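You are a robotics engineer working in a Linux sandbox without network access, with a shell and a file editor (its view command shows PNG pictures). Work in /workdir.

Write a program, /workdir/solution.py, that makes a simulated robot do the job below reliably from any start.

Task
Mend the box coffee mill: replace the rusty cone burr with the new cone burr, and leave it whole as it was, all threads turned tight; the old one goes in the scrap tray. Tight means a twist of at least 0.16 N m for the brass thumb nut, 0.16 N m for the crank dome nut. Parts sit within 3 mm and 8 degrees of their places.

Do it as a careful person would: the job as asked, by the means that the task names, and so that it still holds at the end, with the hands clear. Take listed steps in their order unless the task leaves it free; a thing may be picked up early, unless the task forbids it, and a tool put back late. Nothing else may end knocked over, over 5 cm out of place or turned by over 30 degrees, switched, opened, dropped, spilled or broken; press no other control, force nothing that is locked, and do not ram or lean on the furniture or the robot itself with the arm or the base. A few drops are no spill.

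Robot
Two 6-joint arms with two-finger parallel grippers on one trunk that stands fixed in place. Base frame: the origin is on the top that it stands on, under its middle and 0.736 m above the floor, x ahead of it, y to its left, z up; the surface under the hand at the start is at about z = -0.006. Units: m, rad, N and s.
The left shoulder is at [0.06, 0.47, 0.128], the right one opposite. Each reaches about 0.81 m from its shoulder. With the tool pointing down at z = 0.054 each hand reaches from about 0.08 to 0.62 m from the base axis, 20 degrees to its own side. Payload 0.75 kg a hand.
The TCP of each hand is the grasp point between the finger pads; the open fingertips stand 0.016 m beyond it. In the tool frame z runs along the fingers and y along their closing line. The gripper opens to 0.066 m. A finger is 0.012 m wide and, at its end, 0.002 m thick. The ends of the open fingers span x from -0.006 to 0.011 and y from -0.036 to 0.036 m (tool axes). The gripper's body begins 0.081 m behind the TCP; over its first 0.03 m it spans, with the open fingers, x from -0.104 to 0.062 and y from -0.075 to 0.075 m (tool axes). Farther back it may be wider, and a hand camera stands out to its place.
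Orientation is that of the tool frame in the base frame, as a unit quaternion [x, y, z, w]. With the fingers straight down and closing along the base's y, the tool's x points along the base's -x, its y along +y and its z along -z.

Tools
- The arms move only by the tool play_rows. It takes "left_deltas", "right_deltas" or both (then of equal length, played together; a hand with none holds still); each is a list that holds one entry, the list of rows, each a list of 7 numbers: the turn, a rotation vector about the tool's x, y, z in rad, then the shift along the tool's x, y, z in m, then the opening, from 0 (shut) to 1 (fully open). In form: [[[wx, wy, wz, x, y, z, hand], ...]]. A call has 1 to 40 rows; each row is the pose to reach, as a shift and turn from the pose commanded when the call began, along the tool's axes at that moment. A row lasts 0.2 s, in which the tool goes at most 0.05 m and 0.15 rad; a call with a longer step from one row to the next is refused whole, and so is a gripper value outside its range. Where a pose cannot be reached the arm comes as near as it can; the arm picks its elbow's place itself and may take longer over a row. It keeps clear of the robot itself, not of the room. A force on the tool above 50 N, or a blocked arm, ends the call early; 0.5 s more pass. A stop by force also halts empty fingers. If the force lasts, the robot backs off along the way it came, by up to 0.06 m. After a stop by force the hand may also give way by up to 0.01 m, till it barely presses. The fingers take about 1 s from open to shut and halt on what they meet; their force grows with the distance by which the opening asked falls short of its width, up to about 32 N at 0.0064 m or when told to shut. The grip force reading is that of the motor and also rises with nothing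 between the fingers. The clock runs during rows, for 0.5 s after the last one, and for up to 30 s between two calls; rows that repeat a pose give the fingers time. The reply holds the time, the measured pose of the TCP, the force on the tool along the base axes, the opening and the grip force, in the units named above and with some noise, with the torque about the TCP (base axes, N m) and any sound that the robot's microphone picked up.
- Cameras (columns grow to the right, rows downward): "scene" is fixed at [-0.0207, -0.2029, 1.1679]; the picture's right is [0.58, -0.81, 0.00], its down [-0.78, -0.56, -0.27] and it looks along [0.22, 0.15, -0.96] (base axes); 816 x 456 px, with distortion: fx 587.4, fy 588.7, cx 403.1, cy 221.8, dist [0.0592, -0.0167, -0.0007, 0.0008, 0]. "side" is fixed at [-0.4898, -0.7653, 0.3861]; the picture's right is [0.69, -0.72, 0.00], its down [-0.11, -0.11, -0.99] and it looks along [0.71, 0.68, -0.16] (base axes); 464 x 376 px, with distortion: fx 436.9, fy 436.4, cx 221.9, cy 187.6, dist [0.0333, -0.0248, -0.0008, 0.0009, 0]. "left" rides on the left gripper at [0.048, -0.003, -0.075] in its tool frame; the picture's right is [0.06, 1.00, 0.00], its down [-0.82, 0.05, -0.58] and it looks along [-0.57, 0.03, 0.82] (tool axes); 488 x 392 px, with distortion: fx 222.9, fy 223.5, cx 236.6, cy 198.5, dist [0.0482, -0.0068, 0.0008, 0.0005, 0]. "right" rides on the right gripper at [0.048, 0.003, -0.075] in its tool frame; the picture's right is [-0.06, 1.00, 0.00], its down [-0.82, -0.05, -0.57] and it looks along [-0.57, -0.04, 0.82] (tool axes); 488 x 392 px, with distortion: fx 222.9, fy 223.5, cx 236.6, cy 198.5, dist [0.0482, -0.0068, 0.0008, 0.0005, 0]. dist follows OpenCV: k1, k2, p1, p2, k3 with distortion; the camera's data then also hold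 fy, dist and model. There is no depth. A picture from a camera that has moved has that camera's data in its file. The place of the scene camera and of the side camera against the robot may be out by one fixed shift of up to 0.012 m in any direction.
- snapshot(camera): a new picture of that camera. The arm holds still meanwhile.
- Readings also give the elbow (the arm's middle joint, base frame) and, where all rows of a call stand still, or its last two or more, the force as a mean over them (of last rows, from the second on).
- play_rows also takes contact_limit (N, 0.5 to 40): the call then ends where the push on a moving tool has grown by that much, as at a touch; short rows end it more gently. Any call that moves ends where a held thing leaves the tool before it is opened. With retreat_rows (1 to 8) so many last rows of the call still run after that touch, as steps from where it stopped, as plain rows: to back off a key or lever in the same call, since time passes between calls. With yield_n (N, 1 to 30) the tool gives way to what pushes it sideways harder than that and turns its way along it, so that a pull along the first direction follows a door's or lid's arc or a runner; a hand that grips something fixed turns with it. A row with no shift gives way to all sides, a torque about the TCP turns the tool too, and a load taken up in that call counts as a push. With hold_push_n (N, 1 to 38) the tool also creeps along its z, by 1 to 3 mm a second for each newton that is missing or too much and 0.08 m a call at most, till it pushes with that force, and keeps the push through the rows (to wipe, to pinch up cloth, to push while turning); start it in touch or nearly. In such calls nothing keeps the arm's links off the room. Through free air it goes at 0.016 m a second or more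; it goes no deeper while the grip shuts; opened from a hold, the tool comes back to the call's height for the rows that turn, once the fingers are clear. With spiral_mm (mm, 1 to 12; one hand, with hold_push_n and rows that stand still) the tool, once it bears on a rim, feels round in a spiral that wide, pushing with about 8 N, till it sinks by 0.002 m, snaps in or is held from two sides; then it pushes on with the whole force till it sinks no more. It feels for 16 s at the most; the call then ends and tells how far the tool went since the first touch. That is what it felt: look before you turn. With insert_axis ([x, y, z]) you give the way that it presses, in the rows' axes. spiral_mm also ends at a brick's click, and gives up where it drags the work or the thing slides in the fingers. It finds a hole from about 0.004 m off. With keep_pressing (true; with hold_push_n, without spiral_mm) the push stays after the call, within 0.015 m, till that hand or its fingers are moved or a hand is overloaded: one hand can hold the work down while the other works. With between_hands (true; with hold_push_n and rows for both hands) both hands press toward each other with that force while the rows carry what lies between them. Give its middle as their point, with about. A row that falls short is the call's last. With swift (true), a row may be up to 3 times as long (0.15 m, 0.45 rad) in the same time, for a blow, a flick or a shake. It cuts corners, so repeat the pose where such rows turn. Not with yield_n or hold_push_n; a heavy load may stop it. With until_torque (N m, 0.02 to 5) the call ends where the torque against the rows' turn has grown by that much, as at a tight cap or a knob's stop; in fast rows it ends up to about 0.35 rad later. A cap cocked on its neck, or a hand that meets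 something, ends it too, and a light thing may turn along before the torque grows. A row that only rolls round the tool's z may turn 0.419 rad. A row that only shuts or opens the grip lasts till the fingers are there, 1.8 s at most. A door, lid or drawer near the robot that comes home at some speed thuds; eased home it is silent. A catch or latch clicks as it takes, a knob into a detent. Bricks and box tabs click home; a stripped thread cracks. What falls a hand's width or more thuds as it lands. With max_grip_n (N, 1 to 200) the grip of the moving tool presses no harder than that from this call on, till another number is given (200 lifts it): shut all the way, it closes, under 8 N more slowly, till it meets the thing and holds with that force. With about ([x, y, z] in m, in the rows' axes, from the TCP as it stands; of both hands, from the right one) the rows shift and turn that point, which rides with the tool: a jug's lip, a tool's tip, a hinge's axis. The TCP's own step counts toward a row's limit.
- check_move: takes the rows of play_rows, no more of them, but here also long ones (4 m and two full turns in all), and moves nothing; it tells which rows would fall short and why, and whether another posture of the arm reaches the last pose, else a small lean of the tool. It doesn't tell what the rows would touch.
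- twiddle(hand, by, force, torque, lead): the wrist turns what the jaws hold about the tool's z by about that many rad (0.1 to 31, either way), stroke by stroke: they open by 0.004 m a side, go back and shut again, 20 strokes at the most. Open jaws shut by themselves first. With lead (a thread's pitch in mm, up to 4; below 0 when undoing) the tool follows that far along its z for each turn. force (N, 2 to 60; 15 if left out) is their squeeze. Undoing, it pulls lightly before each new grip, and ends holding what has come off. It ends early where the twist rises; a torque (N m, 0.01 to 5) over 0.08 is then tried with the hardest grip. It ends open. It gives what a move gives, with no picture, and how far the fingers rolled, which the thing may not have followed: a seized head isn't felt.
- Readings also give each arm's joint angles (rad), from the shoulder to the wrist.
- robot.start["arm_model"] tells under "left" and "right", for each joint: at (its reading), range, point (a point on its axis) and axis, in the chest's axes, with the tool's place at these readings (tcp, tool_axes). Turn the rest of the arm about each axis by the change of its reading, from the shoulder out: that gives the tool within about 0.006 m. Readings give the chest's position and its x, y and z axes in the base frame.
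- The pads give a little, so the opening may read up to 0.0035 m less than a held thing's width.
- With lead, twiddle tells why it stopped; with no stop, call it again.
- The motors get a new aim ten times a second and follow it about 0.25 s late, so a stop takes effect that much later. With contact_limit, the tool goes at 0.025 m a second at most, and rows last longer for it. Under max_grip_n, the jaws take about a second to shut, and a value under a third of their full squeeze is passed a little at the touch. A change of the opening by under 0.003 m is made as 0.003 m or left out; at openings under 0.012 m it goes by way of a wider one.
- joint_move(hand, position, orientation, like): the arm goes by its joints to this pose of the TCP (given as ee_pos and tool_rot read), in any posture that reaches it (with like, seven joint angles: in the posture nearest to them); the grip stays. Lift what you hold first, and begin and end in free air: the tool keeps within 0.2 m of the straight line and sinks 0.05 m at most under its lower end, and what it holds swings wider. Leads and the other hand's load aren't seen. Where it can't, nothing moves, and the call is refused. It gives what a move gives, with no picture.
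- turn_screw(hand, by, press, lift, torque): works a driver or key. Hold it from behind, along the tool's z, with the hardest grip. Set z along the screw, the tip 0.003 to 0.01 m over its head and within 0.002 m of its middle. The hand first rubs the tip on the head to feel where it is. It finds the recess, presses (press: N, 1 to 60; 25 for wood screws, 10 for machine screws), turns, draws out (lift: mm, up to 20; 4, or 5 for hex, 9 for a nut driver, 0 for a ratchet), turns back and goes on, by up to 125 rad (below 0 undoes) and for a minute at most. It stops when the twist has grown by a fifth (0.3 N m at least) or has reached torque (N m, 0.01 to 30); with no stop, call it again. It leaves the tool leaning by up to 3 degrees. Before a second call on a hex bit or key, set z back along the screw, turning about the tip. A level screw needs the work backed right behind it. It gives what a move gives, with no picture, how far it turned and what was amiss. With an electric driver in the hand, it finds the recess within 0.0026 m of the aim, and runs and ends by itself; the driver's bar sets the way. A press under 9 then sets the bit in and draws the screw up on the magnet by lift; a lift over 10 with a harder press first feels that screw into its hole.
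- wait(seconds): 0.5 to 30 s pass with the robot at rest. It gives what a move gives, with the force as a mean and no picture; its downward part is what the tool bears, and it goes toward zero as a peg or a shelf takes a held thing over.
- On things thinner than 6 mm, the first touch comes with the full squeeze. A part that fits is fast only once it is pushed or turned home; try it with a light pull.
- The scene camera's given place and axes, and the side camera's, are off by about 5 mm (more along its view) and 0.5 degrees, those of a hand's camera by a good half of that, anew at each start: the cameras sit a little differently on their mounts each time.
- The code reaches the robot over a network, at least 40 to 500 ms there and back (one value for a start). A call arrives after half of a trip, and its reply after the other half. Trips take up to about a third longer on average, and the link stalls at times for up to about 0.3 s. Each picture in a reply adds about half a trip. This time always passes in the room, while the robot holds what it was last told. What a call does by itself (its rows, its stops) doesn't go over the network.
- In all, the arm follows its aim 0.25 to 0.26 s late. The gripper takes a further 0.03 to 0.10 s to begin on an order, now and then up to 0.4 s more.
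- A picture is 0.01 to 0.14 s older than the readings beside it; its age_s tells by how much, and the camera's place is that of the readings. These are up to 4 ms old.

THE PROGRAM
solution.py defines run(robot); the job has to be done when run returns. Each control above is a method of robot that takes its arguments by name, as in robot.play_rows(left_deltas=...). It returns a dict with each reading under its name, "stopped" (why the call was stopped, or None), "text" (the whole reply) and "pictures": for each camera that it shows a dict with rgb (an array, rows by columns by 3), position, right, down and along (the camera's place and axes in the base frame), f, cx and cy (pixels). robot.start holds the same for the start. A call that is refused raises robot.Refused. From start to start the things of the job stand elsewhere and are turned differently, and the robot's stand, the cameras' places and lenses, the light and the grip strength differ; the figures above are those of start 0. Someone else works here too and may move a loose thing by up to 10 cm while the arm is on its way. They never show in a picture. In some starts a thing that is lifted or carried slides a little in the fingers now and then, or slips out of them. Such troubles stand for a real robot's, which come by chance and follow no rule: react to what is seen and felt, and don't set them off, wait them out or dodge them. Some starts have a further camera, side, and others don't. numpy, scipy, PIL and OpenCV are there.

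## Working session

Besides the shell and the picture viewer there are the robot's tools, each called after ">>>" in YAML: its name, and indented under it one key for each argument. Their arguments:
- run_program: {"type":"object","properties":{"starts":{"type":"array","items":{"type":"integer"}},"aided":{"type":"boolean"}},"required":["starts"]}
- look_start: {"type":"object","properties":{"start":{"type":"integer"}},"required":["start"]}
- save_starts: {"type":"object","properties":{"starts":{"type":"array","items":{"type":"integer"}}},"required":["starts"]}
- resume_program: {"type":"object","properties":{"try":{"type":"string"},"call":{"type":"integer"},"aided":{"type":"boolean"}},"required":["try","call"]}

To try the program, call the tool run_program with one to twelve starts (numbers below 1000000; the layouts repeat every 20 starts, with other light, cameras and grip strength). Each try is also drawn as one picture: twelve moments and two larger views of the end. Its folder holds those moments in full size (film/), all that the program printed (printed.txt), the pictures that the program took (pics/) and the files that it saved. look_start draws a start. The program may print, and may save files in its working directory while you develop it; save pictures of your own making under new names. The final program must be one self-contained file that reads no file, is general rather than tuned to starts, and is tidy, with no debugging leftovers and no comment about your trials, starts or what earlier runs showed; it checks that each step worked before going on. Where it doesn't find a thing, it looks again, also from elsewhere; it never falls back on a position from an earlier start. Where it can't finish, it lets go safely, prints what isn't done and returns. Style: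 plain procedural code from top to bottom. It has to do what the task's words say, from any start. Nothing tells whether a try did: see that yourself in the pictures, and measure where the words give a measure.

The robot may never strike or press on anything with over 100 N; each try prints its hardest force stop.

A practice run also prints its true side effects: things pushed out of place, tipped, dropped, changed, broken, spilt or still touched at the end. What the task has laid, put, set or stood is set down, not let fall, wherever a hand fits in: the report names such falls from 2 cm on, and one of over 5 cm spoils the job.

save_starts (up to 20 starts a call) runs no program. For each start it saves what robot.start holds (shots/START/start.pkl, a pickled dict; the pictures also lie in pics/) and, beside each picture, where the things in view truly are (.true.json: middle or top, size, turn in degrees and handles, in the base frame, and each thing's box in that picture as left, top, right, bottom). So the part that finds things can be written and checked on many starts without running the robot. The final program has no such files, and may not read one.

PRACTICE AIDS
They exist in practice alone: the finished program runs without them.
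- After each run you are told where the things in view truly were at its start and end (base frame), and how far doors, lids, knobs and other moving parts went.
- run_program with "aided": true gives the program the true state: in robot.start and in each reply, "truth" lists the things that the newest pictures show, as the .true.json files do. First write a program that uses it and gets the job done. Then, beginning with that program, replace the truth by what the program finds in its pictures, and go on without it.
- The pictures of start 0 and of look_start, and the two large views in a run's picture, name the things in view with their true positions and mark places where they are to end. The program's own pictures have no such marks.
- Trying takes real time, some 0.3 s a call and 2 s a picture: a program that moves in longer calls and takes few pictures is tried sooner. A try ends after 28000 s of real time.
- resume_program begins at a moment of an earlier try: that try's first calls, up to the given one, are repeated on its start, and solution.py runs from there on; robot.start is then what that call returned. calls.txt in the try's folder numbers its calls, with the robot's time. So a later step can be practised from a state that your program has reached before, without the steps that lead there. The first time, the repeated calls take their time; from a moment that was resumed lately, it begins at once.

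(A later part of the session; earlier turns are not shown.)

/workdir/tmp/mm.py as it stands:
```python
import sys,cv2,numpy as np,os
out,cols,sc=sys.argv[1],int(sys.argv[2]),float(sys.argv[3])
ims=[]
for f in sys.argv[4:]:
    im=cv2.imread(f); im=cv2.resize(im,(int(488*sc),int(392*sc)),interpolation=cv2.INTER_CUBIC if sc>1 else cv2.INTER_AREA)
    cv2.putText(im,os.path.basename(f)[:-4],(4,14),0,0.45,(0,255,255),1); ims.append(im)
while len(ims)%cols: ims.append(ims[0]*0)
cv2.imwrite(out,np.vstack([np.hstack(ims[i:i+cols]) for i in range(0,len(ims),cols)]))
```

View /workdir/tmp/a.png

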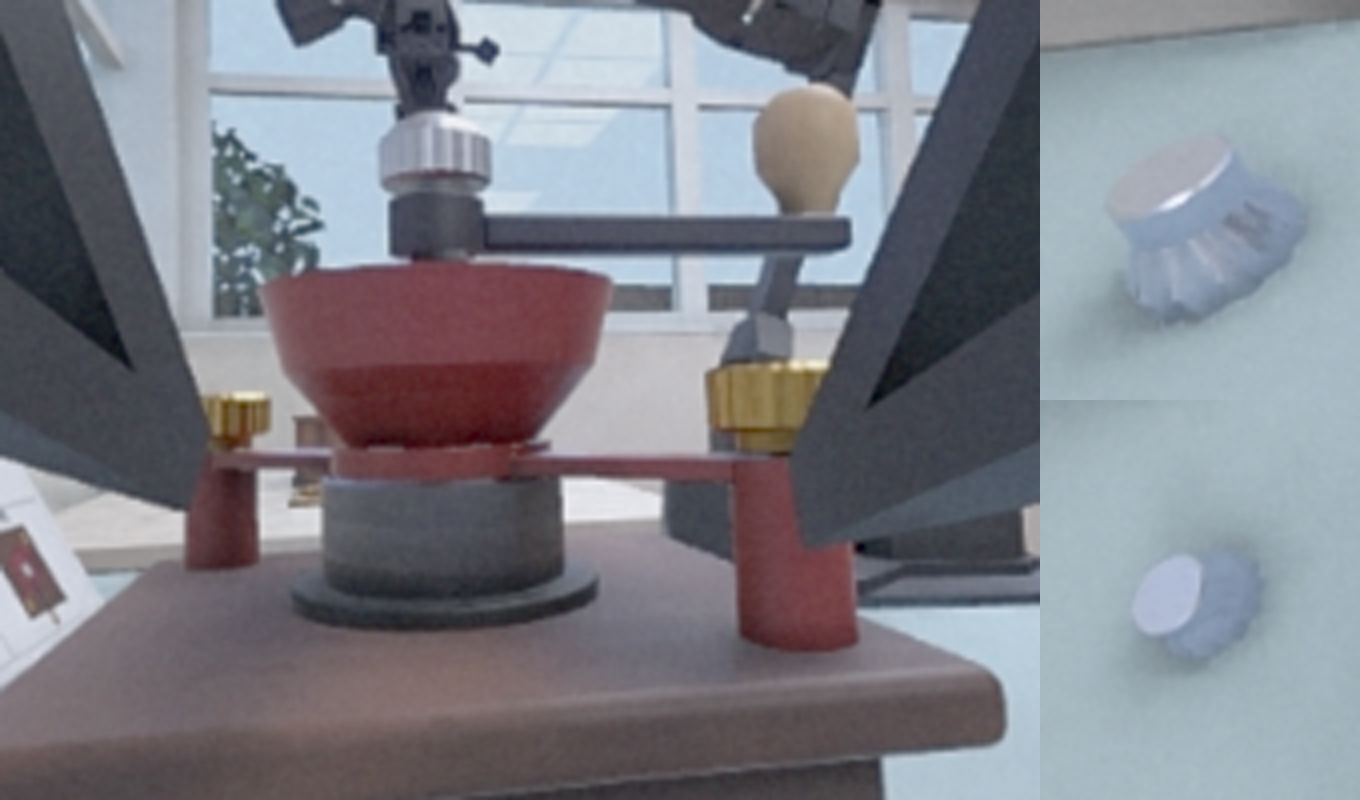

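```bash
cd /workdir; cat > tmp/dims.py <<'E'
import json,numpy as np,glob,pickle
A=[]
for s in range(20):
    T={};N=[]
    for f in glob.glob(f'shots/{s}/pics/*.true.json'):
        for t in json.load(open(f))['things']:
            if t['name']=='brass thumb nut':
                if t['centre'] not in [n['centre'] for n in N]: N.append(t)
            T[t['name']]=t
    T['nuts']=sorted(N,key=lambda n:n['centre'][0])
    A.append(T)
pickle.dump(A,open('tmp/truth.pkl','wb'))
S=np.array([(T['box coffee mill']['size'][0]/0.150+T['box coffee mill']['size'][2]/0.1884+T['bean hopper']['size'][0]/0.169)/3 for T in A])
print(S.round(3))
for n in ['box coffee mill','ring burr','bean hopper','mill crank','brass thumb nut','crank dome nut','rusty cone burr','new cone burr']:
    v=np.array([np.r_[T[n]['size'],np.array(T[n]['foot_top_z'])-T['box coffee mill']['foot_top_z'][0],np.linalg.norm(np.array(T[n]['centre'][:2])-T['box coffee mill']['centre'][:2])]/s for T,s in zip(A,S) if n in T])*1000
    print(n,v.mean(0).round(1),v.std(0).round(1))
for s,T in enumerate(A):
    d=pickle.load(open(f'shots/{s}/start.pkl','rb'))
    m=T['box coffee mill'];y=np.radians(m['yaw']+90);R=np.array([[np.cos(y),np.sin(y)],[-np.sin(y),np.cos(y)]])
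    rel=lambda n:(R@(np.array(T[n]['centre'][:2])-m['centre'][:2])).round(2) if n in T else None
    print(s,m['centre'][:2],m['yaw']+90,'leaf',rel('coffee mill leaflet'),'card',rel('burr card'),'tray',rel('scrap tray'),'cone',rel('new cone burr'),'flask',rel('water flask'),d['left_ee_pos'],d['right_ee_pos'],[k for k in T if k not in A[4] and 'leaflet' not in k],'side' in d['pictures'],d['pictures']['left']['f'],d['pictures']['left']['rgb'].shape[:2])
E
python3 tmp/dims.py; python3 tmp/mm.py tmp/a.png 5 0.66 $(for i in 0 1 2 3 5 6 7 8 9 10; do echo shots/$i/pics/000_left.png; done) $(for i in 11 12 13 14 15 16 17 18 19 1; do echo shots/$i/pics/000_right.png; done)
```

```text
[1.058 1.048 0.969 1.011 1.031 0.954 0.966 0.96  1.013 0.999 1.001 1.045
 1.041 0.984 0.972 0.946 0.975 0.968 1.053 1.041]
box coffee mill [150.  150.  188.4   0.  188.4   0. ] [0.2 0.2 0.3 0.  0.5 0. ]
ring burr [ 52.   52.   21.9  96.  118.1   0. ] [0.3 0.3 0.2 0.3 0.4 0. ]
bean hopper [169.   77.9  65.6  92.4 158.    0. ] [0.2 0.3 0.3 0.4 0.4 0. ]
mill crank [113.   23.9  39.  165.9 204.9  45.6] [0.4 0.2 0.3 0.5 0.5 0.4]
brass thumb nut [ 24.9  23.8  14.1 122.7 136.6  75. ] [0.2 0.2 0.3 0.8 0.9 0.5]
crank dome nut [ 24.9  23.8  18.5 177.9 196.5   0. ] [0.2 0.2 0.3 0.4 0.4 0. ]
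rusty cone burr [ 31.6  31.6  30.9  96.  127.1   0. ] [0.3 0.3 0.3 0.3 0.5 0. ]
new cone burr [3.160e+01 3.160e+01 3.090e+01 2.000e-01 3.120e+01 2.102e+02] [ 0.3  0.3  0.3  0.9  1.1 70.3]
0 [0.165, 0.066] 4.0 leaf [ 0.24 -0.31] card [-0.01 -0.28] tray [0.09 0.3 ] cone [-0.03 -0.18] flask None [0.2734, 0.3163, 0.3278] [0.3004, -0.4696, 0.3245] [] True 222.9 (392, 488)
1 [0.236, -0.037] -5.0 leaf [ 0.25 -0.3 ] card [-0.01 -0.28] tray [0.08 0.26] cone [-0.05 -0.15] flask [-0.24  0.14] [0.2679, 0.1079, 0.3286] [0.2695, -0.1038, 0.3282] [] True 222.9 (392, 488)
2 [0.21, -0.039] -1.0 leaf [ 0.27 -0.18] card [-0.01 -0.28] tray [0.02 0.28] cone [ 0.1  -0.15] flask [-0.24  0.14] [0.2644, 0.1158, 0.3291] [0.2688, -0.1044, 0.3059] [] True 222.9 (392, 488)
3 [0.17, 0.059] -9.0 leaf [ 0.28 -0.18] card [ 0.01 -0.29] tray [0.01 0.18] cone [ 0.04 -0.31] flask [-0.24  0.14] [0.2759, 0.2209, 0.3193] [0.3005, -0.4697, 0.3247] ['succulent'] True 222.9 (392, 488)
4 [0.272, 0.018] 9.0 leaf None card [-0.01 -0.28] tray [0.02 0.32] cone [0.21 0.03] flask [-0.24  0.14] [0.2724, 0.2262, 0.3206] [0.3005, -0.4698, 0.3249] [] True 222.9 (392, 488)
5 [0.183, 0.024] 10.0 leaf [ 0.24 -0.27] card [-0.01 -0.28] tray [-0.12  0.22] cone [ 0.   -0.38] flask None [0.3059, 0.177, 0.3124] [0.2669, -0.109, 0.3116] [] True 222.9 (392, 488)
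6 [0.176, 0.0] 9.0 leaf [ 0.25 -0.28] card [-0.01 -0.28] tray [0.08 0.16] cone [0.2  0.08] flask None [0.2835, 0.211, 0.3148] [0.3004, -0.4702, 0.3245] [] True 222.9 (392, 488)
7 [0.247, -0.001] -14.0 leaf [ 0.21 -0.18] card [-0.01 -0.28] tray [-0.02  0.23] cone [ 0.02 -0.19] flask [-0.24  0.14] [0.2581, 0.1288, 0.3096] [0.2718, -0.0972, 0.3088] [] True 222.9 (392, 488)
8 [0.16, -0.045] 30.0 leaf [ 0.21 -0.22] card [-0.01 -0.28] tray None cone [-0.14 -0.18] flask None [0.3007, 0.4697, 0.3248] [0.2813, -0.2145, 0.3216] [] True 222.9 (392, 488)
9 [0.187, -0.073] 37.0 leaf [ 0.3  -0.23] card [-0.01 -0.28] tray None cone [ 0.03 -0.17] flask None [0.2932, 0.4117, 0.3245] [0.291, -0.2002, 0.3142] [] True 222.9 (392, 488)
10 [0.158, -0.002] 13.0 leaf [ 0.2  -0.33] card [-0.01 -0.28] tray [-0.02  0.23] cone [ 0.13 -0.06] flask None [0.273, 0.2247, 0.3184] [0.3007, -0.4699, 0.3246] [] True 222.9 (392, 488)
11 [0.207, -0.002] 8.0 leaf [ 0.26 -0.3 ] card [-0.01 -0.28] tray [-0.01  0.26] cone [-0.06 -0.2 ] flask [-0.24  0.14] [0.2688, 0.1061, 0.3255] [0.3004, -0.47, 0.3243] [] True 222.9 (392, 488)
12 [0.191, 0.015] 2.0 leaf [ 0.24 -0.26] card [-0.01 -0.28] tray [0.03 0.21] cone [-0.12 -0.08] flask None [0.2934, 0.1975, 0.329] [0.3006, -0.4703, 0.3242] [] True 222.9 (392, 488)
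13 [0.216, -0.014] -4.0 leaf [ 0.3  -0.29] card [-0.01 -0.28] tray [0.03 0.29] cone [ 0.15 -0.05] flask [-0.24  0.14] [0.3055, 0.1787, 0.3168] [0.2706, -0.0994, 0.3157] [] True 222.9 (392, 488)
14 [0.207, -0.017] -8.0 leaf [ 0.27 -0.23] card [-0.01 -0.28] tray [-0.07  0.27] cone [-0.02 -0.18] flask [-0.24  0.14] [0.2604, 0.1238, 0.3122] [0.2711, -0.0987, 0.3119] [] True 222.9 (392, 488)
15 [0.177, -0.012] -7.0 leaf [ 0.27 -0.31] card [-0.01 -0.28] tray [-0.09  0.27] cone [ 0.1  -0.22] flask [-0.24  0.14] [0.2627, 0.1201, 0.3102] [0.2667, -0.1104, 0.3095] [] True 222.9 (392, 488)
16 [0.299, 0.015] 2.0 leaf [ 0.28 -0.14] card [-0.01 -0.28] tray [-0.05  0.32] cone [-0.19 -0.07] flask [-0.24  0.14] [0.2726, 0.2258, 0.3137] [0.2811, -0.0649, 0.3137] [] True 222.9 (392, 488)
17 [0.235, 0.042] 14.0 leaf None card [-0.01 -0.28] tray [-0.09  0.18] cone [ 0.03 -0.13] flask [-0.24  0.14] [0.2845, 0.2104, 0.3129] [0.3006, -0.4701, 0.3248] [] True 222.9 (392, 488)
18 [0.24, -0.027] -5.0 leaf [ 0.27 -0.27] card [-0.01 -0.28] tray [0.09 0.24] cone [-0.12 -0.15] flask [-0.24  0.14] [0.2628, 0.1192, 0.3319] [0.2531, -0.1396, 0.3316] [] True 222.9 (392, 488)
19 [0.334, 0.007] 8.0 leaf [ 0.25 -0.24] card [-0.01 -0.28] tray [-0.06  0.29] cone [ 0.07 -0.37] flask [-0.24  0.14] [0.2638, 0.1183, 0.3257] [0.273, -0.0946, 0.326] [] True 222.9 (392, 488)
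```

View /workdir/tmp/a.png

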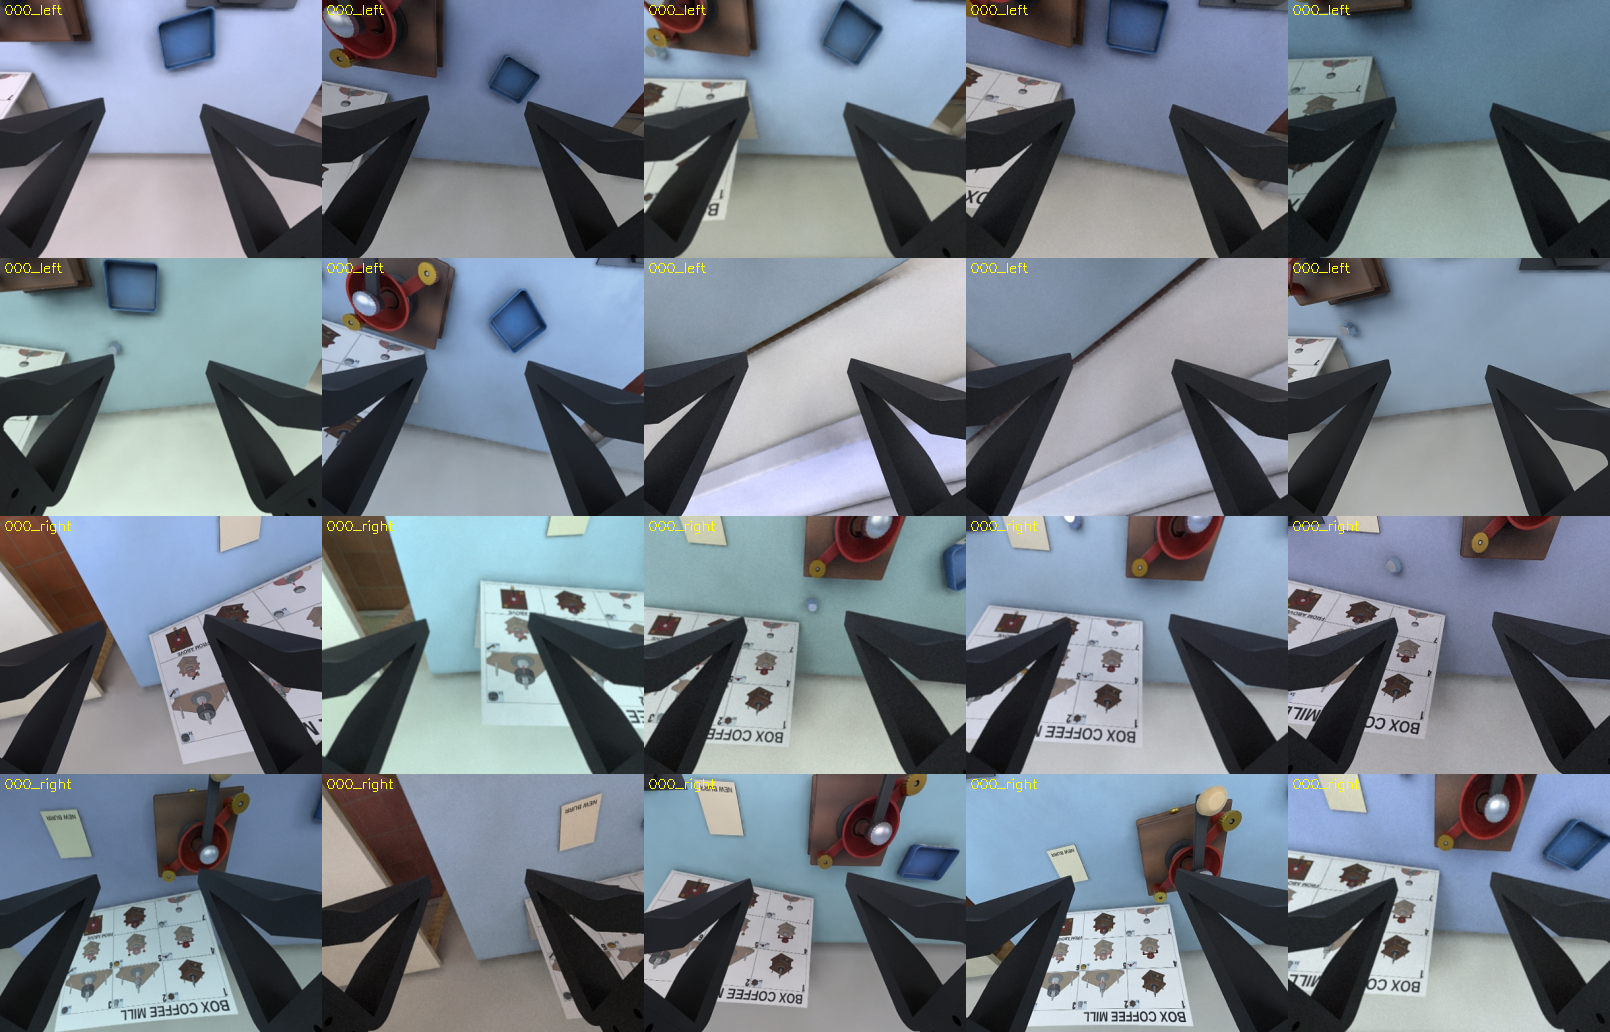

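```bash
cd /workdir; cat > solution.py <<'E'
import numpy as np, pickle, time, os
from scipy.spatial.transform import Rotation as Rot

def down(yaw, tilt=0.0, roll=0.0):
    R0=np.array([[-1,0,0],[0,1,0],[0,0,-1.0]])
    return Rot.from_euler('z',yaw).as_matrix()@Rot.from_euler('y',-tilt).as_matrix()@Rot.from_euler('x',roll).as_matrix()@R0

def run(robot):
    log=[]; rng=np.random.default_rng(0)
    T={t['name']:t for t in robot.start['truth']}
    m=np.array(T['box coffee mill']['centre']); m[2]=0
    cmd={}; last={}
    for h in('left','right'):
        cmd[h]=(np.array(robot.start[h+'_ee_pos']),Rot.from_quat(robot.start[h+'_tool_rot']).as_matrix())
    def go(h,p,R,g=1.0,**k):
        p0,R0=cmd[h]; p=np.array(p)
        d=R0.T@(p-p0); w=Rot.from_matrix(R0.T@R).as_rotvec()
        n=int(max(1,np.ceil(np.linalg.norm(d)/0.03),np.ceil(np.linalg.norm(w)/0.14)))
        rows=[[*(w*i/n),*(d*i/n),g] for i in range(1,n+1)]
        rows+= [rows[-1]]*1
        r=robot.play_rows(**{h+'_deltas':[np.array(rows).tolist()]},**k)
        cmd[h]=(p,R); last['r']=r
        print('go',h,p.round(4),'err mm',((np.array(r[h+'_ee_pos'])-p)*1000).round(1),np.degrees(Rot.from_matrix(Rot.from_quat(r[h+'_tool_rot']).as_matrix()@R.T).as_rotvec()).round(2),r[h+'_ft_force'],r['stopped'])
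        return r
    def snap(c,tag):
        r=robot.snapshot(camera=c); log.append(dict(tag=tag,cam=c,pic=r['pictures'][c],truth=r['truth'],read=last['r'],cmd=dict(cmd)))
    go('right',[0.26,-0.36,0.32],down(0.5)); go('left',[0.26,0.36,0.32],down(-0.5)); snap('scene','scene')
    for h,sg in(('left',1),('right',-1)):
        y0=-sg*1.25
        go(h,[0.16,sg*0.26,0.25],down(y0))
        for g in (1,0.8,0.6,0.4,0.2,0):
            go(h,[0.16,sg*0.26,0.15],down(y0,-0.3),g); go(h,[0.16,sg*0.26,0.15],down(y0,-0.3),g); snap(h,'fingers')
        go(h,[0.16,sg*0.26,0.27],down(y0))
        for i in range(16):
            y=y0+rng.uniform(-1.2,1.2); back=rng.uniform(0,0.09); side=rng.uniform(-.06,.06)
            p=m+Rot.from_euler('z',y).apply([-back,side,rng.uniform(0.245,0.29)]); p[0]=max(p[0],0.15)
            go(h,p,down(y,rng.uniform(-.25,.1),rng.uniform(-.15,.15))); snap(h,'top')
        go(h,m+[0,sg*0.15,0.26],down(-sg*1.57))
        for z,t,dx in((0.2,0,0),(0.15,0.2,0.03),(0.12,0.4,-0.02),(0.12,0.8,0.0),(0.18,0.6,0.04)):
            go(h,m+[dx,sg*0.14,z],down(-sg*1.57,t)); snap(h,'side')
        go(h,m+[0,sg*0.15,0.26],down(-sg*1.57))
        p=m+[0,sg*0.04,0.25]
        go(h,p,down(y0)); snap(h,'small')
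        for ax in range(3):
            for d in (2,2,2,-2,-2,-2):
                p=p+np.eye(3)[ax]*d*0.001
                go(h,p,down(y0))
                if h=='left': snap(h,'small')
        go(h,[0.26,sg*0.36,0.32],down(-sg*0.5))
    pickle.dump(dict(log=log,start=robot.start),open('log.pkl','wb'))
E
```

```text
(no output)
```

>>> run_program:
  starts: [4,1,16,18]
  aided: true

```text
start 4: the program ran to its end; ended at 226 s after 191 calls; force stops 0; side effects: none; picture: runs/003_start4/film.png
truly, at the start (base frame, m): new cone burr middle [0.472, 0.077, 0.009], turned 8.0 degrees; ring burr middle [0.272, 0.018, 0.103], turned -81.0 degrees; bean hopper middle [0.272, 0.018, 0.122], turned -36.0 degrees; mill crank middle [0.226, 0.011, 0.184], turned -171.0 degrees; brass thumb nut middle [0.21, 0.064, 0.127], turned 110.0 degrees; brass thumb nut middle [0.335, -0.028, 0.127], turned -135.0 degrees; crank dome nut middle [0.272, 0.018, 0.186], turned -81.0 degrees; rusty cone burr middle [0.272, 0.018, 0.108], turned -81.0 degrees; scrap top [0.24, 0.332, -0.004], turned -42.0 degrees; box coffee mill middle [0.272, 0.018, 0.09], turned -81.0 degrees; scrap tray middle [0.24, 0.332, 0.006], turned -42.0 degrees; box mill drawer middle [0.257, 0.016, 0.022], slid to 0.0 (shut 0.0, open 0.077); burr card middle [0.305, -0.26, -0.005], turned -81.0 degrees; water flask middle [0.014, 0.12, 0.031], turned -90.0 degrees
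truly, at the end (base frame, m): new cone burr middle [0.472, 0.077, 0.009], turned 8.0 degrees; ring burr middle [0.272, 0.018, 0.103], turned -81.0 degrees; bean hopper middle [0.272, 0.018, 0.122], turned -36.0 degrees; mill crank middle [0.226, 0.011, 0.184], turned -171.0 degrees; brass thumb nut middle [0.21, 0.064, 0.127], turned 110.0 degrees; brass thumb nut middle [0.335, -0.028, 0.127], turned -135.0 degrees; crank dome nut middle [0.272, 0.018, 0.186], turned -81.0 degrees; rusty cone burr middle [0.272, 0.018, 0.108], turned -81.0 degrees; scrap top [0.24, 0.332, -0.004], turned -42.0 degrees; scrap tray middle [0.24, 0.332, 0.006], turned -42.0 degrees; coffee mill leaflet middle [0.594, -0.202, 0.119], turned -85.0 degrees; burr card middle [0.305, -0.26, -0.005], turned -81.0 degrees; box coffee mill middle [0.272, 0.018, 0.09], turned -81.0 degrees; box mill drawer middle [0.257, 0.016, 0.022], slid to 0.0 (shut 0.0, open 0.077)
truly, parts that move: box mill drawer slides from 0 (shut) to 77 (open) mm: 0 at the start, 0 to 0 on the way, 0 at the end
 mm [ 40.  -43.2 -19.1] [ 6.23  7.92 25.18] [1.4, 0.6, 3.2] None
go right [ 0.252 -0.122  0.12 ] err mm [ 39.6 -61.9 -22.2] [ 6.02  8.64 25.34] [8.6, 5.2, -1.4] None
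go right [ 0.272 -0.122  0.12 ] err mm [ 37.8 -53.7 -17.8] [ 6.25  7.65 25.21] [-1.1, 0.2, 2.0] None
go right [ 0.312 -0.122  0.18 ] err mm [ 44.7 -41.8 -27.4] [ 6.72  7.85 24.73] [-8.2, -2.9, -1.3] None
go right [ 0.272 -0.132  0.26 ] err mm [ 65.7 -64.3 -31.1] [ 6.38  9.32 24.82] [0.7, 0.0, -4.6] None
go right [ 0.272 -0.022  0.25 ] err mm [ 17.9 -73.9  -7.7] [ 6.19  8.03 25.48] [-6.4, -8.8, -5.1] None
go right [ 0.274 -0.022  0.25 ] err mm [ 16.2 -73.4  -8.1] [ 6.19  8.03 25.48] [-6.8, -8.5, -6.2] None
go right [ 0.276 -0.022  0.25 ] err mm [ 15.4 -72.4  -8.4] [ 6.12  8.13 25.48] [-5.8, -7.5, -4.4] None
go right [ 0.278 -0.022  0.25 ] err mm [ 14.7 -71.5  -8.2] [ 6.12  8.13 25.48] [-6.3, -7.9, -4.7] None
go right [ 0.276 -0.022  0.25 ] err mm [ 16.7 -71.7  -9.6] [ 5.96  8.15 25.39] [3.7, 5.6, 3.7] None
go right [ 0.274 -0.022  0.25 ] err mm [ 17.9 -72.9 -13.4] [ 5.62  8.62 25.31] [6.0, 8.4, 4.2] None
go right [ 0.272 -0.022  0.25 ] err mm [ 19.4 -73.4 -14.1] [ 5.49  8.81 25.31] [8.0, 11.3, 4.2] None
go right [ 0.272 -0.02   0.25 ] err mm [ 19.4 -75.4 -14.1] [ 5.49  8.81 25.31] [6.2, 7.4, 1.5] None
go right [ 0.272 -0.018  0.25 ] err mm [ 17.9 -76.3 -13.9] [ 5.48  8.81 25.15] [-0.2, -0.2, -2.9] None
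go right [ 0.272 -0.016  0.25 ] err mm [ 16.6 -77.3 -13.7] [ 5.58  8.87 25.15] [-1.0, -2.4, -4.7] None
go right [ 0.272 -0.018  0.25 ] err mm [ 16.6 -75.3 -13.6] [ 5.58  8.87 25.15] [3.3, 3.8, -1.3] None
go right [ 0.272 -0.02   0.25 ] err mm [ 17.2 -73.9 -14.5] [ 5.51  8.97 25.15] [7.0, 11.5, 4.5] None
go right [ 0.272 -0.022  0.25 ] err mm [ 17.4 -73.5 -14.6] [ 5.51  8.97 25.15] [8.2, 11.7, 4.5] None
go right [ 0.272 -0.022  0.252] err mm [ 18.2 -74.2 -16.6] [ 5.51  8.97 25.15] [3.8, 6.2, -0.8] None
go right [ 0.272 -0.022  0.254] err mm [ 18.  -74.7 -17.2] [ 5.44  9.06 25.15] [0.0, 1.1, -4.3] None
go right [ 0.272 -0.022  0.256] err mm [ 18.4 -74.7 -13.9] [ 5.65  8.78 25.31] [-1.2, -2.5, -4.7] None
go right [ 0.272 -0.022  0.254] err mm [ 18.7 -74.3 -11.9] [ 5.78  8.59 25.31] [3.3, 4.2, 2.4] None
go right [ 0.272 -0.022  0.252] err mm [ 18.7 -74.1 -13.7] [ 5.65  8.78 25.15] [7.2, 10.3, 5.1] None
go right [ 0.272 -0.022  0.25 ] err mm [ 19.2 -73.7 -12.4] [ 5.71  8.69 25.15] [7.4, 10.2, 4.3] None
go right [ 0.26 -0.36  0.32] err mm [171.4 -51.9 -57.2] [ 7.17  8.39 25.13] [-9.3, -1.4, -5.0] None

start 1: the program ran to its end; ended at 272 s after 191 calls; force stops 0; side effects: none; picture: runs/003_start1/film.png
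truly, at the start (base frame, m): new cone burr middle [0.175, -0.179, 0.014], turned -164.0 degrees; ring burr middle [0.236, -0.037, 0.11], turned -95.0 degrees; bean hopper middle [0.236, -0.037, 0.129], turned -50.0 degrees; mill crank middle [0.188, -0.033, 0.192], turned 175.0 degrees; brass thumb nut middle [0.186, 0.023, 0.135], turned 175.0 degrees; brass thumb nut middle [0.286, -0.098, 0.134], turned -168.0 degrees; crank dome nut middle [0.236, -0.037, 0.194], turned -95.0 degrees; rusty cone burr middle [0.236, -0.037, 0.114], turned -95.0 degrees; scrap top [0.343, 0.215, 0.001], turned -115.0 degrees; box coffee mill middle [0.236, -0.037, 0.096], turned -95.0 degrees; box mill drawer middle [0.221, -0.036, 0.028], slid to 0.0 (shut 0.0, open 0.079); scrap tray middle [0.343, 0.215, 0.011], turned -115.0 degrees; water flask middle [0.01, 0.124, 0.04], turned -104.0 degrees; coffee mill leaflet middle [0.462, -0.353, 0.136], turned -99.0 degrees; burr card middle [0.2, -0.315, -0.001], turned -95.0 degrees
truly, at the end (base frame, m): new cone burr middle [0.175, -0.179, 0.014], turned -164.0 degrees; ring burr middle [0.236, -0.037, 0.11], turned -95.0 degrees; bean hopper middle [0.236, -0.037, 0.129], turned -50.0 degrees; mill crank middle [0.188, -0.033, 0.192], turned 175.0 degrees; brass thumb nut middle [0.186, 0.023, 0.135], turned 175.0 degrees; brass thumb nut middle [0.286, -0.098, 0.134], turned -168.0 degrees; crank dome nut middle [0.236, -0.037, 0.194], turned -95.0 degrees; rusty cone burr middle [0.236, -0.037, 0.114], turned -95.0 degrees; scrap top [0.343, 0.215, 0.001], turned -115.0 degrees; coffee mill leaflet middle [0.462, -0.353, 0.136], turned -99.0 degrees; burr card middle [0.2, -0.315, -0.001], turned -95.0 degrees; scrap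 tray middle [0.343, 0.215, 0.011], turned -115.0 degrees; box coffee mill middle [0.236, -0.037, 0.096], turned -95.0 degrees; box mill drawer middle [0.221, -0.036, 0.028], slid to 0.0 (shut 0.0, open 0.079)
truly, parts that move: box mill drawer slides from 0 (shut) to 79 (open) mm: 0 at the start, 0 to 0 on the way, 0 at the end
0.6  4.2] [ 0.81 -0.49 -0.12] [1.5, 0.2, 3.5] None
go right [ 0.266 -0.177  0.15 ] err mm [-0.9  1.1 -1.4] [-0.34  0.24  0.07] [4.7, 6.4, 2.1] None
go right [ 0.216 -0.177  0.12 ] err mm [ 1.1  0.3 -2.3] [-0.25  0.02 -0.03] [5.6, 6.8, -0.1] None
go right [ 0.236 -0.177  0.12 ] err mm [0.  1.2 2.4] [ 0.48 -0.06  0.19] [2.2, 1.4, 1.3] None
go right [ 0.276 -0.177  0.18 ] err mm [-2.2 -0.5 -0.8] [0.26 0.18 0.27] [-5.2, -4.3, -2.5] None
go right [ 0.236 -0.187  0.26 ] err mm [-2.2 -3.7  0.2] [ 0.16 -0.   -0.12] [-3.2, -6.9, -5.2] None
go right [ 0.236 -0.077  0.25 ] err mm [-0.1 -2.2  0.7] [0.03 0.16 0.08] [-4.4, -9.9, -6.4] None
go right [ 0.238 -0.077  0.25 ] err mm [-1.9 -1.3  1.3] [0.03 0.16 0.08] [-5.6, -10.4, -6.1] None
go right [ 0.24  -0.077  0.25 ] err mm [-1.8 -1.4  1.2] [ 0.03  0.16 -0.01] [-5.5, -9.9, -6.4] None
go right [ 0.242 -0.077  0.25 ] err mm [-2.2 -0.9  0.9] [ 0.03  0.16 -0.01] [-5.2, -10.2, -6.3] None
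go right [ 0.24  -0.077  0.25 ] err mm [-0.3 -0.9  0.9] [ 0.03  0.16 -0.01] [-1.8, -3.6, -2.4] None
go right [ 0.238 -0.077  0.25 ] err mm [ 0.7 -0.2  0.9] [ 0.03  0.16 -0.01] [0.9, 0.6, 0.8] None
go right [ 0.236 -0.077  0.25 ] err mm [0.6 0.5 0.8] [ 0.03  0.16 -0.01] [2.0, 4.0, 2.8] None
go right [ 0.236 -0.075  0.25 ] err mm [ 0.6 -1.5  0.8] [ 0.03  0.16 -0.01] [-4.6, -8.0, -4.9] None
go right [ 0.236 -0.073  0.25 ] err mm [ 0.8 -1.7  0.7] [ 0.03  0.16 -0.01] [-4.6, -10.4, -6.4] None
go right [ 0.236 -0.071  0.25 ] err mm [ 0.9 -1.7  0.6] [ 0.03  0.16 -0.01] [-3.3, -10.7, -6.8] None
go right [ 0.236 -0.073  0.25 ] err mm [0.9 0.4 0.6] [ 0.03  0.16 -0.01] [-1.0, -2.6, -1.6] None
go right [ 0.236 -0.075  0.25 ] err mm [ 0.6  1.8 -0.8] [-0.13  0.19 -0.01] [3.1, 6.1, 3.9] None
go right [ 0.236 -0.077  0.25 ] err mm [ 0.   2.6 -4.8] [-0.75  0.45  0.08] [4.5, 12.1, 5.1] None
go right [ 0.236 -0.077  0.252] err mm [ 0.   2.6 -6.8] [-0.75  0.45 -0.01] [2.0, 4.9, -0.2] None
go right [ 0.236 -0.077  0.254] err mm [-0.6  1.2 -7.4] [-1.14  0.59 -0.01] [-0.8, -1.7, -5.4] None
go right [ 0.236 -0.077  0.256] err mm [-0.4  1.1 -7.3] [-0.98  0.57 -0.01] [-1.0, -2.2, -6.0] None
go right [ 0.236 -0.077  0.254] err mm [-0.3  1.5 -5.3] [-0.75  0.45 -0.01] [1.5, 5.0, 0.8] None
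go right [ 0.236 -0.077  0.252] err mm [-0.2  2.2 -5.3] [-0.75  0.45 -0.01] [5.1, 11.5, 5.1] None
go right [ 0.236 -0.077  0.25 ] err mm [ 0.   2.7 -3.3] [-0.61  0.26 -0.01] [4.7, 10.6, 5.3] None
go right [ 0.26 -0.36  0.32] err mm [0.4 0.8 0.2] [ 0.75 -0.16  0.17] [4.5, 3.4, 4.5] None

start 16: the program ran to its end; ended at 221 s after 191 calls; force stops 0; side effects: none; picture: runs/003_start16/film.png
truly, at the start (base frame, m): new cone burr middle [0.11, -0.057, 0.012], turned 31.0 degrees; ring burr middle [0.299, 0.015, 0.101], turned -88.0 degrees; bean hopper middle [0.299, 0.015, 0.119], turned -43.0 degrees; mill crank middle [0.255, 0.013, 0.177], turned -178.0 degrees; brass thumb nut middle [0.246, 0.065, 0.123], turned 78.0 degrees; brass thumb nut middle [0.352, -0.036, 0.122], turned -88.0 degrees; crank dome nut middle [0.299, 0.015, 0.179], turned -88.0 degrees; rusty cone burr middle [0.299, 0.015, 0.105], turned -88.0 degrees; scrap top [0.241, 0.336, 0.001], turned -81.0 degrees; box coffee mill middle [0.299, 0.015, 0.089], turned -88.0 degrees; box mill drawer middle [0.285, 0.014, 0.025], slid to 0.0 (shut 0.0, open 0.073); scrap tray middle [0.241, 0.336, 0.012], turned -81.0 degrees; water flask middle [0.056, 0.148, 0.036], turned -97.0 degrees; burr card middle [0.297, -0.266, -0.001], turned -88.0 degrees; coffee mill leaflet middle [0.588, -0.118, 0.129], turned -80.0 degrees
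truly, at the end (base frame, m): new cone burr middle [0.11, -0.057, 0.012], turned 31.0 degrees; ring burr middle [0.299, 0.015, 0.101], turned -88.0 degrees; bean hopper middle [0.299, 0.015, 0.119], turned -43.0 degrees; mill crank middle [0.255, 0.013, 0.177], turned -178.0 degrees; brass thumb nut middle [0.246, 0.065, 0.123], turned 78.0 degrees; brass thumb nut middle [0.352, -0.036, 0.122], turned -88.0 degrees; crank dome nut middle [0.299, 0.015, 0.179], turned -88.0 degrees; rusty cone burr middle [0.299, 0.015, 0.105], turned -88.0 degrees; scrap top [0.241, 0.336, 0.001], turned -81.0 degrees; scrap tray middle [0.241, 0.336, 0.012], turned -81.0 degrees; burr card middle [0.297, -0.266, -0.001], turned -88.0 degrees; water flask middle [0.056, 0.148, 0.036], turned -97.0 degrees
truly, parts that move: box mill drawer slides from 0 (shut) to 73 (open) mm: 0 at the start, 0 to 0 on the way, 0 at the end
58.1   3.7] [ 4.7   5.88 15.6 ] [1.3, 1.6, 3.1] None
go right [ 0.279 -0.125  0.12 ] err mm [-17.3 -68.1   3.1] [ 4.35  6.93 15.81] [6.8, 5.5, -0.6] None
go right [ 0.299 -0.125  0.12 ] err mm [-16.7 -62.4   7.2] [ 4.66  5.63 15.77] [-1.7, -0.3, 3.2] None
go right [ 0.339 -0.125  0.18 ] err mm [-12.2 -58.6  -0.4] [ 5.1   6.09 15.3 ] [-6.2, -4.2, -1.5] None
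go right [ 0.299 -0.135  0.26 ] err mm [  2.5 -73.3   0.3] [ 4.96  6.42 15.5 ] [-3.6, -4.5, -5.3] None
go right [ 0.299 -0.025  0.25 ] err mm [-27.7 -78.8  13.8] [ 4.6   6.02 15.76] [-5.1, -5.7, -4.1] None
go right [ 0.301 -0.025  0.25 ] err mm [-28.6 -76.8  14. ] [ 4.83  5.89 15.68] [-6.1, -7.7, -5.2] None
go right [ 0.303 -0.025  0.25 ] err mm [-29.2 -75.9  13.1] [ 4.69  6.08 15.59] [-6.9, -8.3, -5.1] None
go right [ 0.305 -0.025  0.25 ] err mm [-29.5 -75.1  13. ] [ 4.85  6.06 15.59] [-6.4, -8.4, -5.3] None
go right [ 0.303 -0.025  0.25 ] err mm [-27.6 -75.4  13. ] [ 4.69  6.08 15.52] [-4.4, -4.8, -3.6] None
go right [ 0.301 -0.025  0.25 ] err mm [-25.6 -75.4  13. ] [ 4.69  6.08 15.52] [3.0, 3.8, 1.7] None
go right [ 0.299 -0.025  0.25 ] err mm [-25.5 -75.6  10.9] [ 4.4   6.29 15.52] [4.3, 6.3, 4.2] None
go right [ 0.299 -0.023  0.25 ] err mm [-26.4 -76.9  10.8] [ 4.4   6.29 15.43] [-1.3, -2.7, -4.1] None
go right [ 0.299 -0.021  0.25 ] err mm [-27.7 -77.3  13.2] [ 4.62  6.17 15.52] [-3.8, -6.7, -5.7] None
go right [ 0.299 -0.019  0.25 ] err mm [-28.4 -78.1  14.6] [ 4.85  6.05 15.51] [-5.9, -8.8, -5.2] None
go right [ 0.299 -0.021  0.25 ] err mm [-28.4 -76.1  14.6] [ 4.85  6.05 15.51] [-1.6, -2.1, -0.6] None
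go right [ 0.299 -0.023  0.25 ] err mm [-29.  -75.   12.2] [ 4.49  6.36 15.51] [3.2, 5.7, 3.8] None
go right [ 0.299 -0.025  0.25 ] err mm [-27.4 -74.7   9. ] [ 4.19  6.57 15.51] [5.3, 8.0, 4.3] None
go right [ 0.299 -0.025  0.252] err mm [-27.5 -74.8   8.2] [ 4.17  6.41 15.52] [-2.3, -3.2, -4.7] None
go right [ 0.299 -0.025  0.254] err mm [-27.6 -75.2   8.3] [ 4.17  6.41 15.68] [-2.4, -3.1, -5.2] None
go right [ 0.299 -0.025  0.256] err mm [-27.9 -75.7   8.2] [ 4.17  6.41 15.68] [-3.5, -2.5, -5.2] None
go right [ 0.299 -0.025  0.254] err mm [-27.5 -75.7  10.7] [ 4.26  6.48 15.68] [-1.9, -1.3, -1.9] None
go right [ 0.299 -0.025  0.252] err mm [-27.3 -75.3  10.5] [ 4.26  6.48 15.51] [4.5, 6.4, 5.9] None
go right [ 0.299 -0.025  0.25 ] err mm [-27.2 -74.9   9.7] [ 4.26  6.48 15.51] [4.7, 8.0, 4.1] None
go right [ 0.26 -0.36  0.32] err mm [ 70.5 -78.9 -19.8] [ 5.74  6.81 15.5 ] [-3.1, 0.6, -5.7] None

start 18: the program ran to its end; ended at 180 s after 191 calls; force stops 0; side effects: none; picture: runs/003_start18/film.png
truly, at the start (base frame, m): new cone burr middle [0.11, -0.164, 0.016], turned 112.0 degrees; ring burr middle [0.24, -0.027, 0.113], turned -95.0 degrees; bean hopper middle [0.24, -0.027, 0.132], turned -50.0 degrees; mill crank middle [0.192, -0.023, 0.195], turned 175.0 degrees; brass thumb nut middle [0.189, 0.033, 0.137], turned 54.0 degrees; brass thumb nut middle [0.291, -0.088, 0.138], turned -135.0 degrees; crank dome nut middle [0.24, -0.027, 0.197], turned -95.0 degrees; rusty cone burr middle [0.24, -0.027, 0.117], turned -95.0 degrees; scrap top [0.354, 0.207, 0.004], turned -99.0 degrees; box coffee mill middle [0.24, -0.027, 0.099], turned -95.0 degrees; box mill drawer middle [0.224, -0.026, 0.03], slid to 0.0 (shut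 0.0, open 0.079); scrap tray middle [0.354, 0.207, 0.015], turned -99.0 degrees; burr card middle [0.205, -0.305, 0.002], turned -95.0 degrees; coffee mill leaflet middle [0.484, -0.316, 0.128], turned -107.0 degrees; water flask middle [0.013, 0.133, 0.041], turned -103.0 degrees
truly, at the end (base frame, m): new cone burr middle [0.11, -0.164, 0.016], turned 112.0 degrees; ring burr middle [0.24, -0.027, 0.113], turned -95.0 degrees; bean hopper middle [0.24, -0.027, 0.132], turned -50.0 degrees; mill crank middle [0.192, -0.023, 0.195], turned 175.0 degrees; brass thumb nut middle [0.189, 0.033, 0.137], turned 54.0 degrees; brass thumb nut middle [0.291, -0.088, 0.138], turned -135.0 degrees; crank dome nut middle [0.24, -0.027, 0.197], turned -95.0 degrees; rusty cone burr middle [0.24, -0.027, 0.117], turned -95.0 degrees; scrap top [0.354, 0.207, 0.004], turned -99.0 degrees; burr card middle [0.205, -0.305, 0.002], turned -95.0 degrees; coffee mill leaflet middle [0.484, -0.316, 0.128], turned -107.0 degrees; scrap tray middle [0.354, 0.207, 0.015], turned -99.0 degrees; box coffee mill middle [0.24, -0.027, 0.099], turned -95.0 degrees; box mill drawer middle [0.224, -0.026, 0.03], slid to 0.0 (shut 0.0, open 0.079)
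truly, parts that move: box mill drawer slides from 0 (shut) to 79 (open) mm: 0 at the start, 0 to 0 on the way, 0 at the end
go right [ 0.27  -0.167  0.15 ] err mm [-11.8  -0.7  -6.1] [-0.51 -0.11 -2.9 ] [4.6, 7.6, 1.7] None
go right [ 0.22  -0.167  0.12 ] err mm [-9.9  1.3 -4.4] [-0.31 -0.33 -2.83] [4.9, 5.7, 1.1] None
go right [ 0.24  -0.167  0.12 ] err mm [-12.7   1.9  -3.5] [-0.04 -0.31 -2.55] [6.0, 5.7, -0.6] None
go right [ 0.28  -0.167  0.18 ] err mm [-16.8  -3.   -2.2] [ 0.42 -0.44 -2.63] [-6.3, -3.1, -3.7] None
go right [ 0.24  -0.177  0.26 ] err mm [-15.   -2.6  -3.1] [ 0.49 -0.32 -3.2 ] [-3.7, -5.8, -4.9] None
go right [ 0.24  -0.067  0.25 ] err mm [-7.1 -0.9 -2.9] [ 0.15 -0.6  -2.97] [-3.8, -10.3, -6.6] None
go right [ 0.242 -0.067  0.25 ] err mm [-8.7 -0.4 -2.7] [ 0.24 -0.53 -2.97] [-2.2, -6.9, -4.4] None
go right [ 0.244 -0.067  0.25 ] err mm [-10.6  -0.5  -1.7] [ 0.18 -0.44 -2.71] [-4.4, -10.2, -6.7] None
go right [ 0.246 -0.067  0.25 ] err mm [-10.6  -0.8  -1.3] [ 0.15 -0.6  -2.71] [-3.9, -8.6, -4.4] None
go right [ 0.244 -0.067  0.25 ] err mm [-8.6 -0.9 -1.4] [ 0.15 -0.6  -2.71] [-2.2, -4.5, -1.7] None
go right [ 0.242 -0.067  0.25 ] err mm [-7.5 -0.5 -1.5] [ 0.15 -0.6  -2.81] [1.0, 0.3, 1.6] None
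go right [ 0.24  -0.067  0.25 ] err mm [-7.3 -0.1 -1.6] [ 0.18 -0.44 -2.81] [2.9, 6.0, 4.4] None
go right [ 0.24  -0.065  0.25 ] err mm [-7.7 -1.8 -1.6] [ 0.18 -0.44 -2.97] [-1.1, -3.1, -1.4] None
go right [ 0.24  -0.063  0.25 ] err mm [-7.2 -1.8 -2.3] [ 0.18 -0.44 -2.97] [-3.7, -10.9, -6.5] None
go right [ 0.24  -0.061  0.25 ] err mm [-7.6 -2.7 -3. ] [ 0.18 -0.44 -2.97] [-4.2, -9.3, -5.4] None
go right [ 0.24  -0.063  0.25 ] err mm [-7.5 -0.5 -2.9] [ 0.18 -0.44 -2.97] [-0.7, -4.4, -2.4] None
go right [ 0.24  -0.065  0.25 ] err mm [-7.9  0.3 -4.7] [-0.21 -0.29 -2.97] [3.0, 9.4, 4.7] None
go right [ 0.24  -0.067  0.25 ] err mm [-8.4  1.6 -8.1] [-0.53 -0.24 -2.97] [5.2, 11.8, 4.8] None
go right [ 0.24  -0.067  0.252] err mm [ -8.4   1.6 -10.1] [-0.53 -0.24 -2.97] [2.3, 5.1, -0.6] None
go right [ 0.24  -0.067  0.254] err mm [ -8.7   0.7 -10.7] [-0.85 -0.19 -2.97] [0.1, -2.0, -4.8] None
go right [ 0.24  -0.067  0.256] err mm [ -8.8   0.5 -11.5] [-0.92 -0.1  -2.97] [-0.8, -1.0, -6.7] None
go right [ 0.24  -0.067  0.254] err mm [-8.8  0.5 -9.5] [-0.92 -0.1  -2.97] [-0.9, -0.4, -4.5] None
go right [ 0.24  -0.067  0.252] err mm [-8.5  1.  -7.9] [-0.6  -0.15 -2.97] [3.8, 7.1, 2.7] None
go right [ 0.24  -0.067  0.25 ] err mm [-8.   2.1 -6.4] [-0.37 -0.27 -2.97] [3.2, 11.5, 5.6] None
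go right [ 0.26 -0.36  0.32] err mm [-24.    0.5  -3.2] [ 0.59 -0.44 -2.77] [3.6, 3.6, 4.1] None
```

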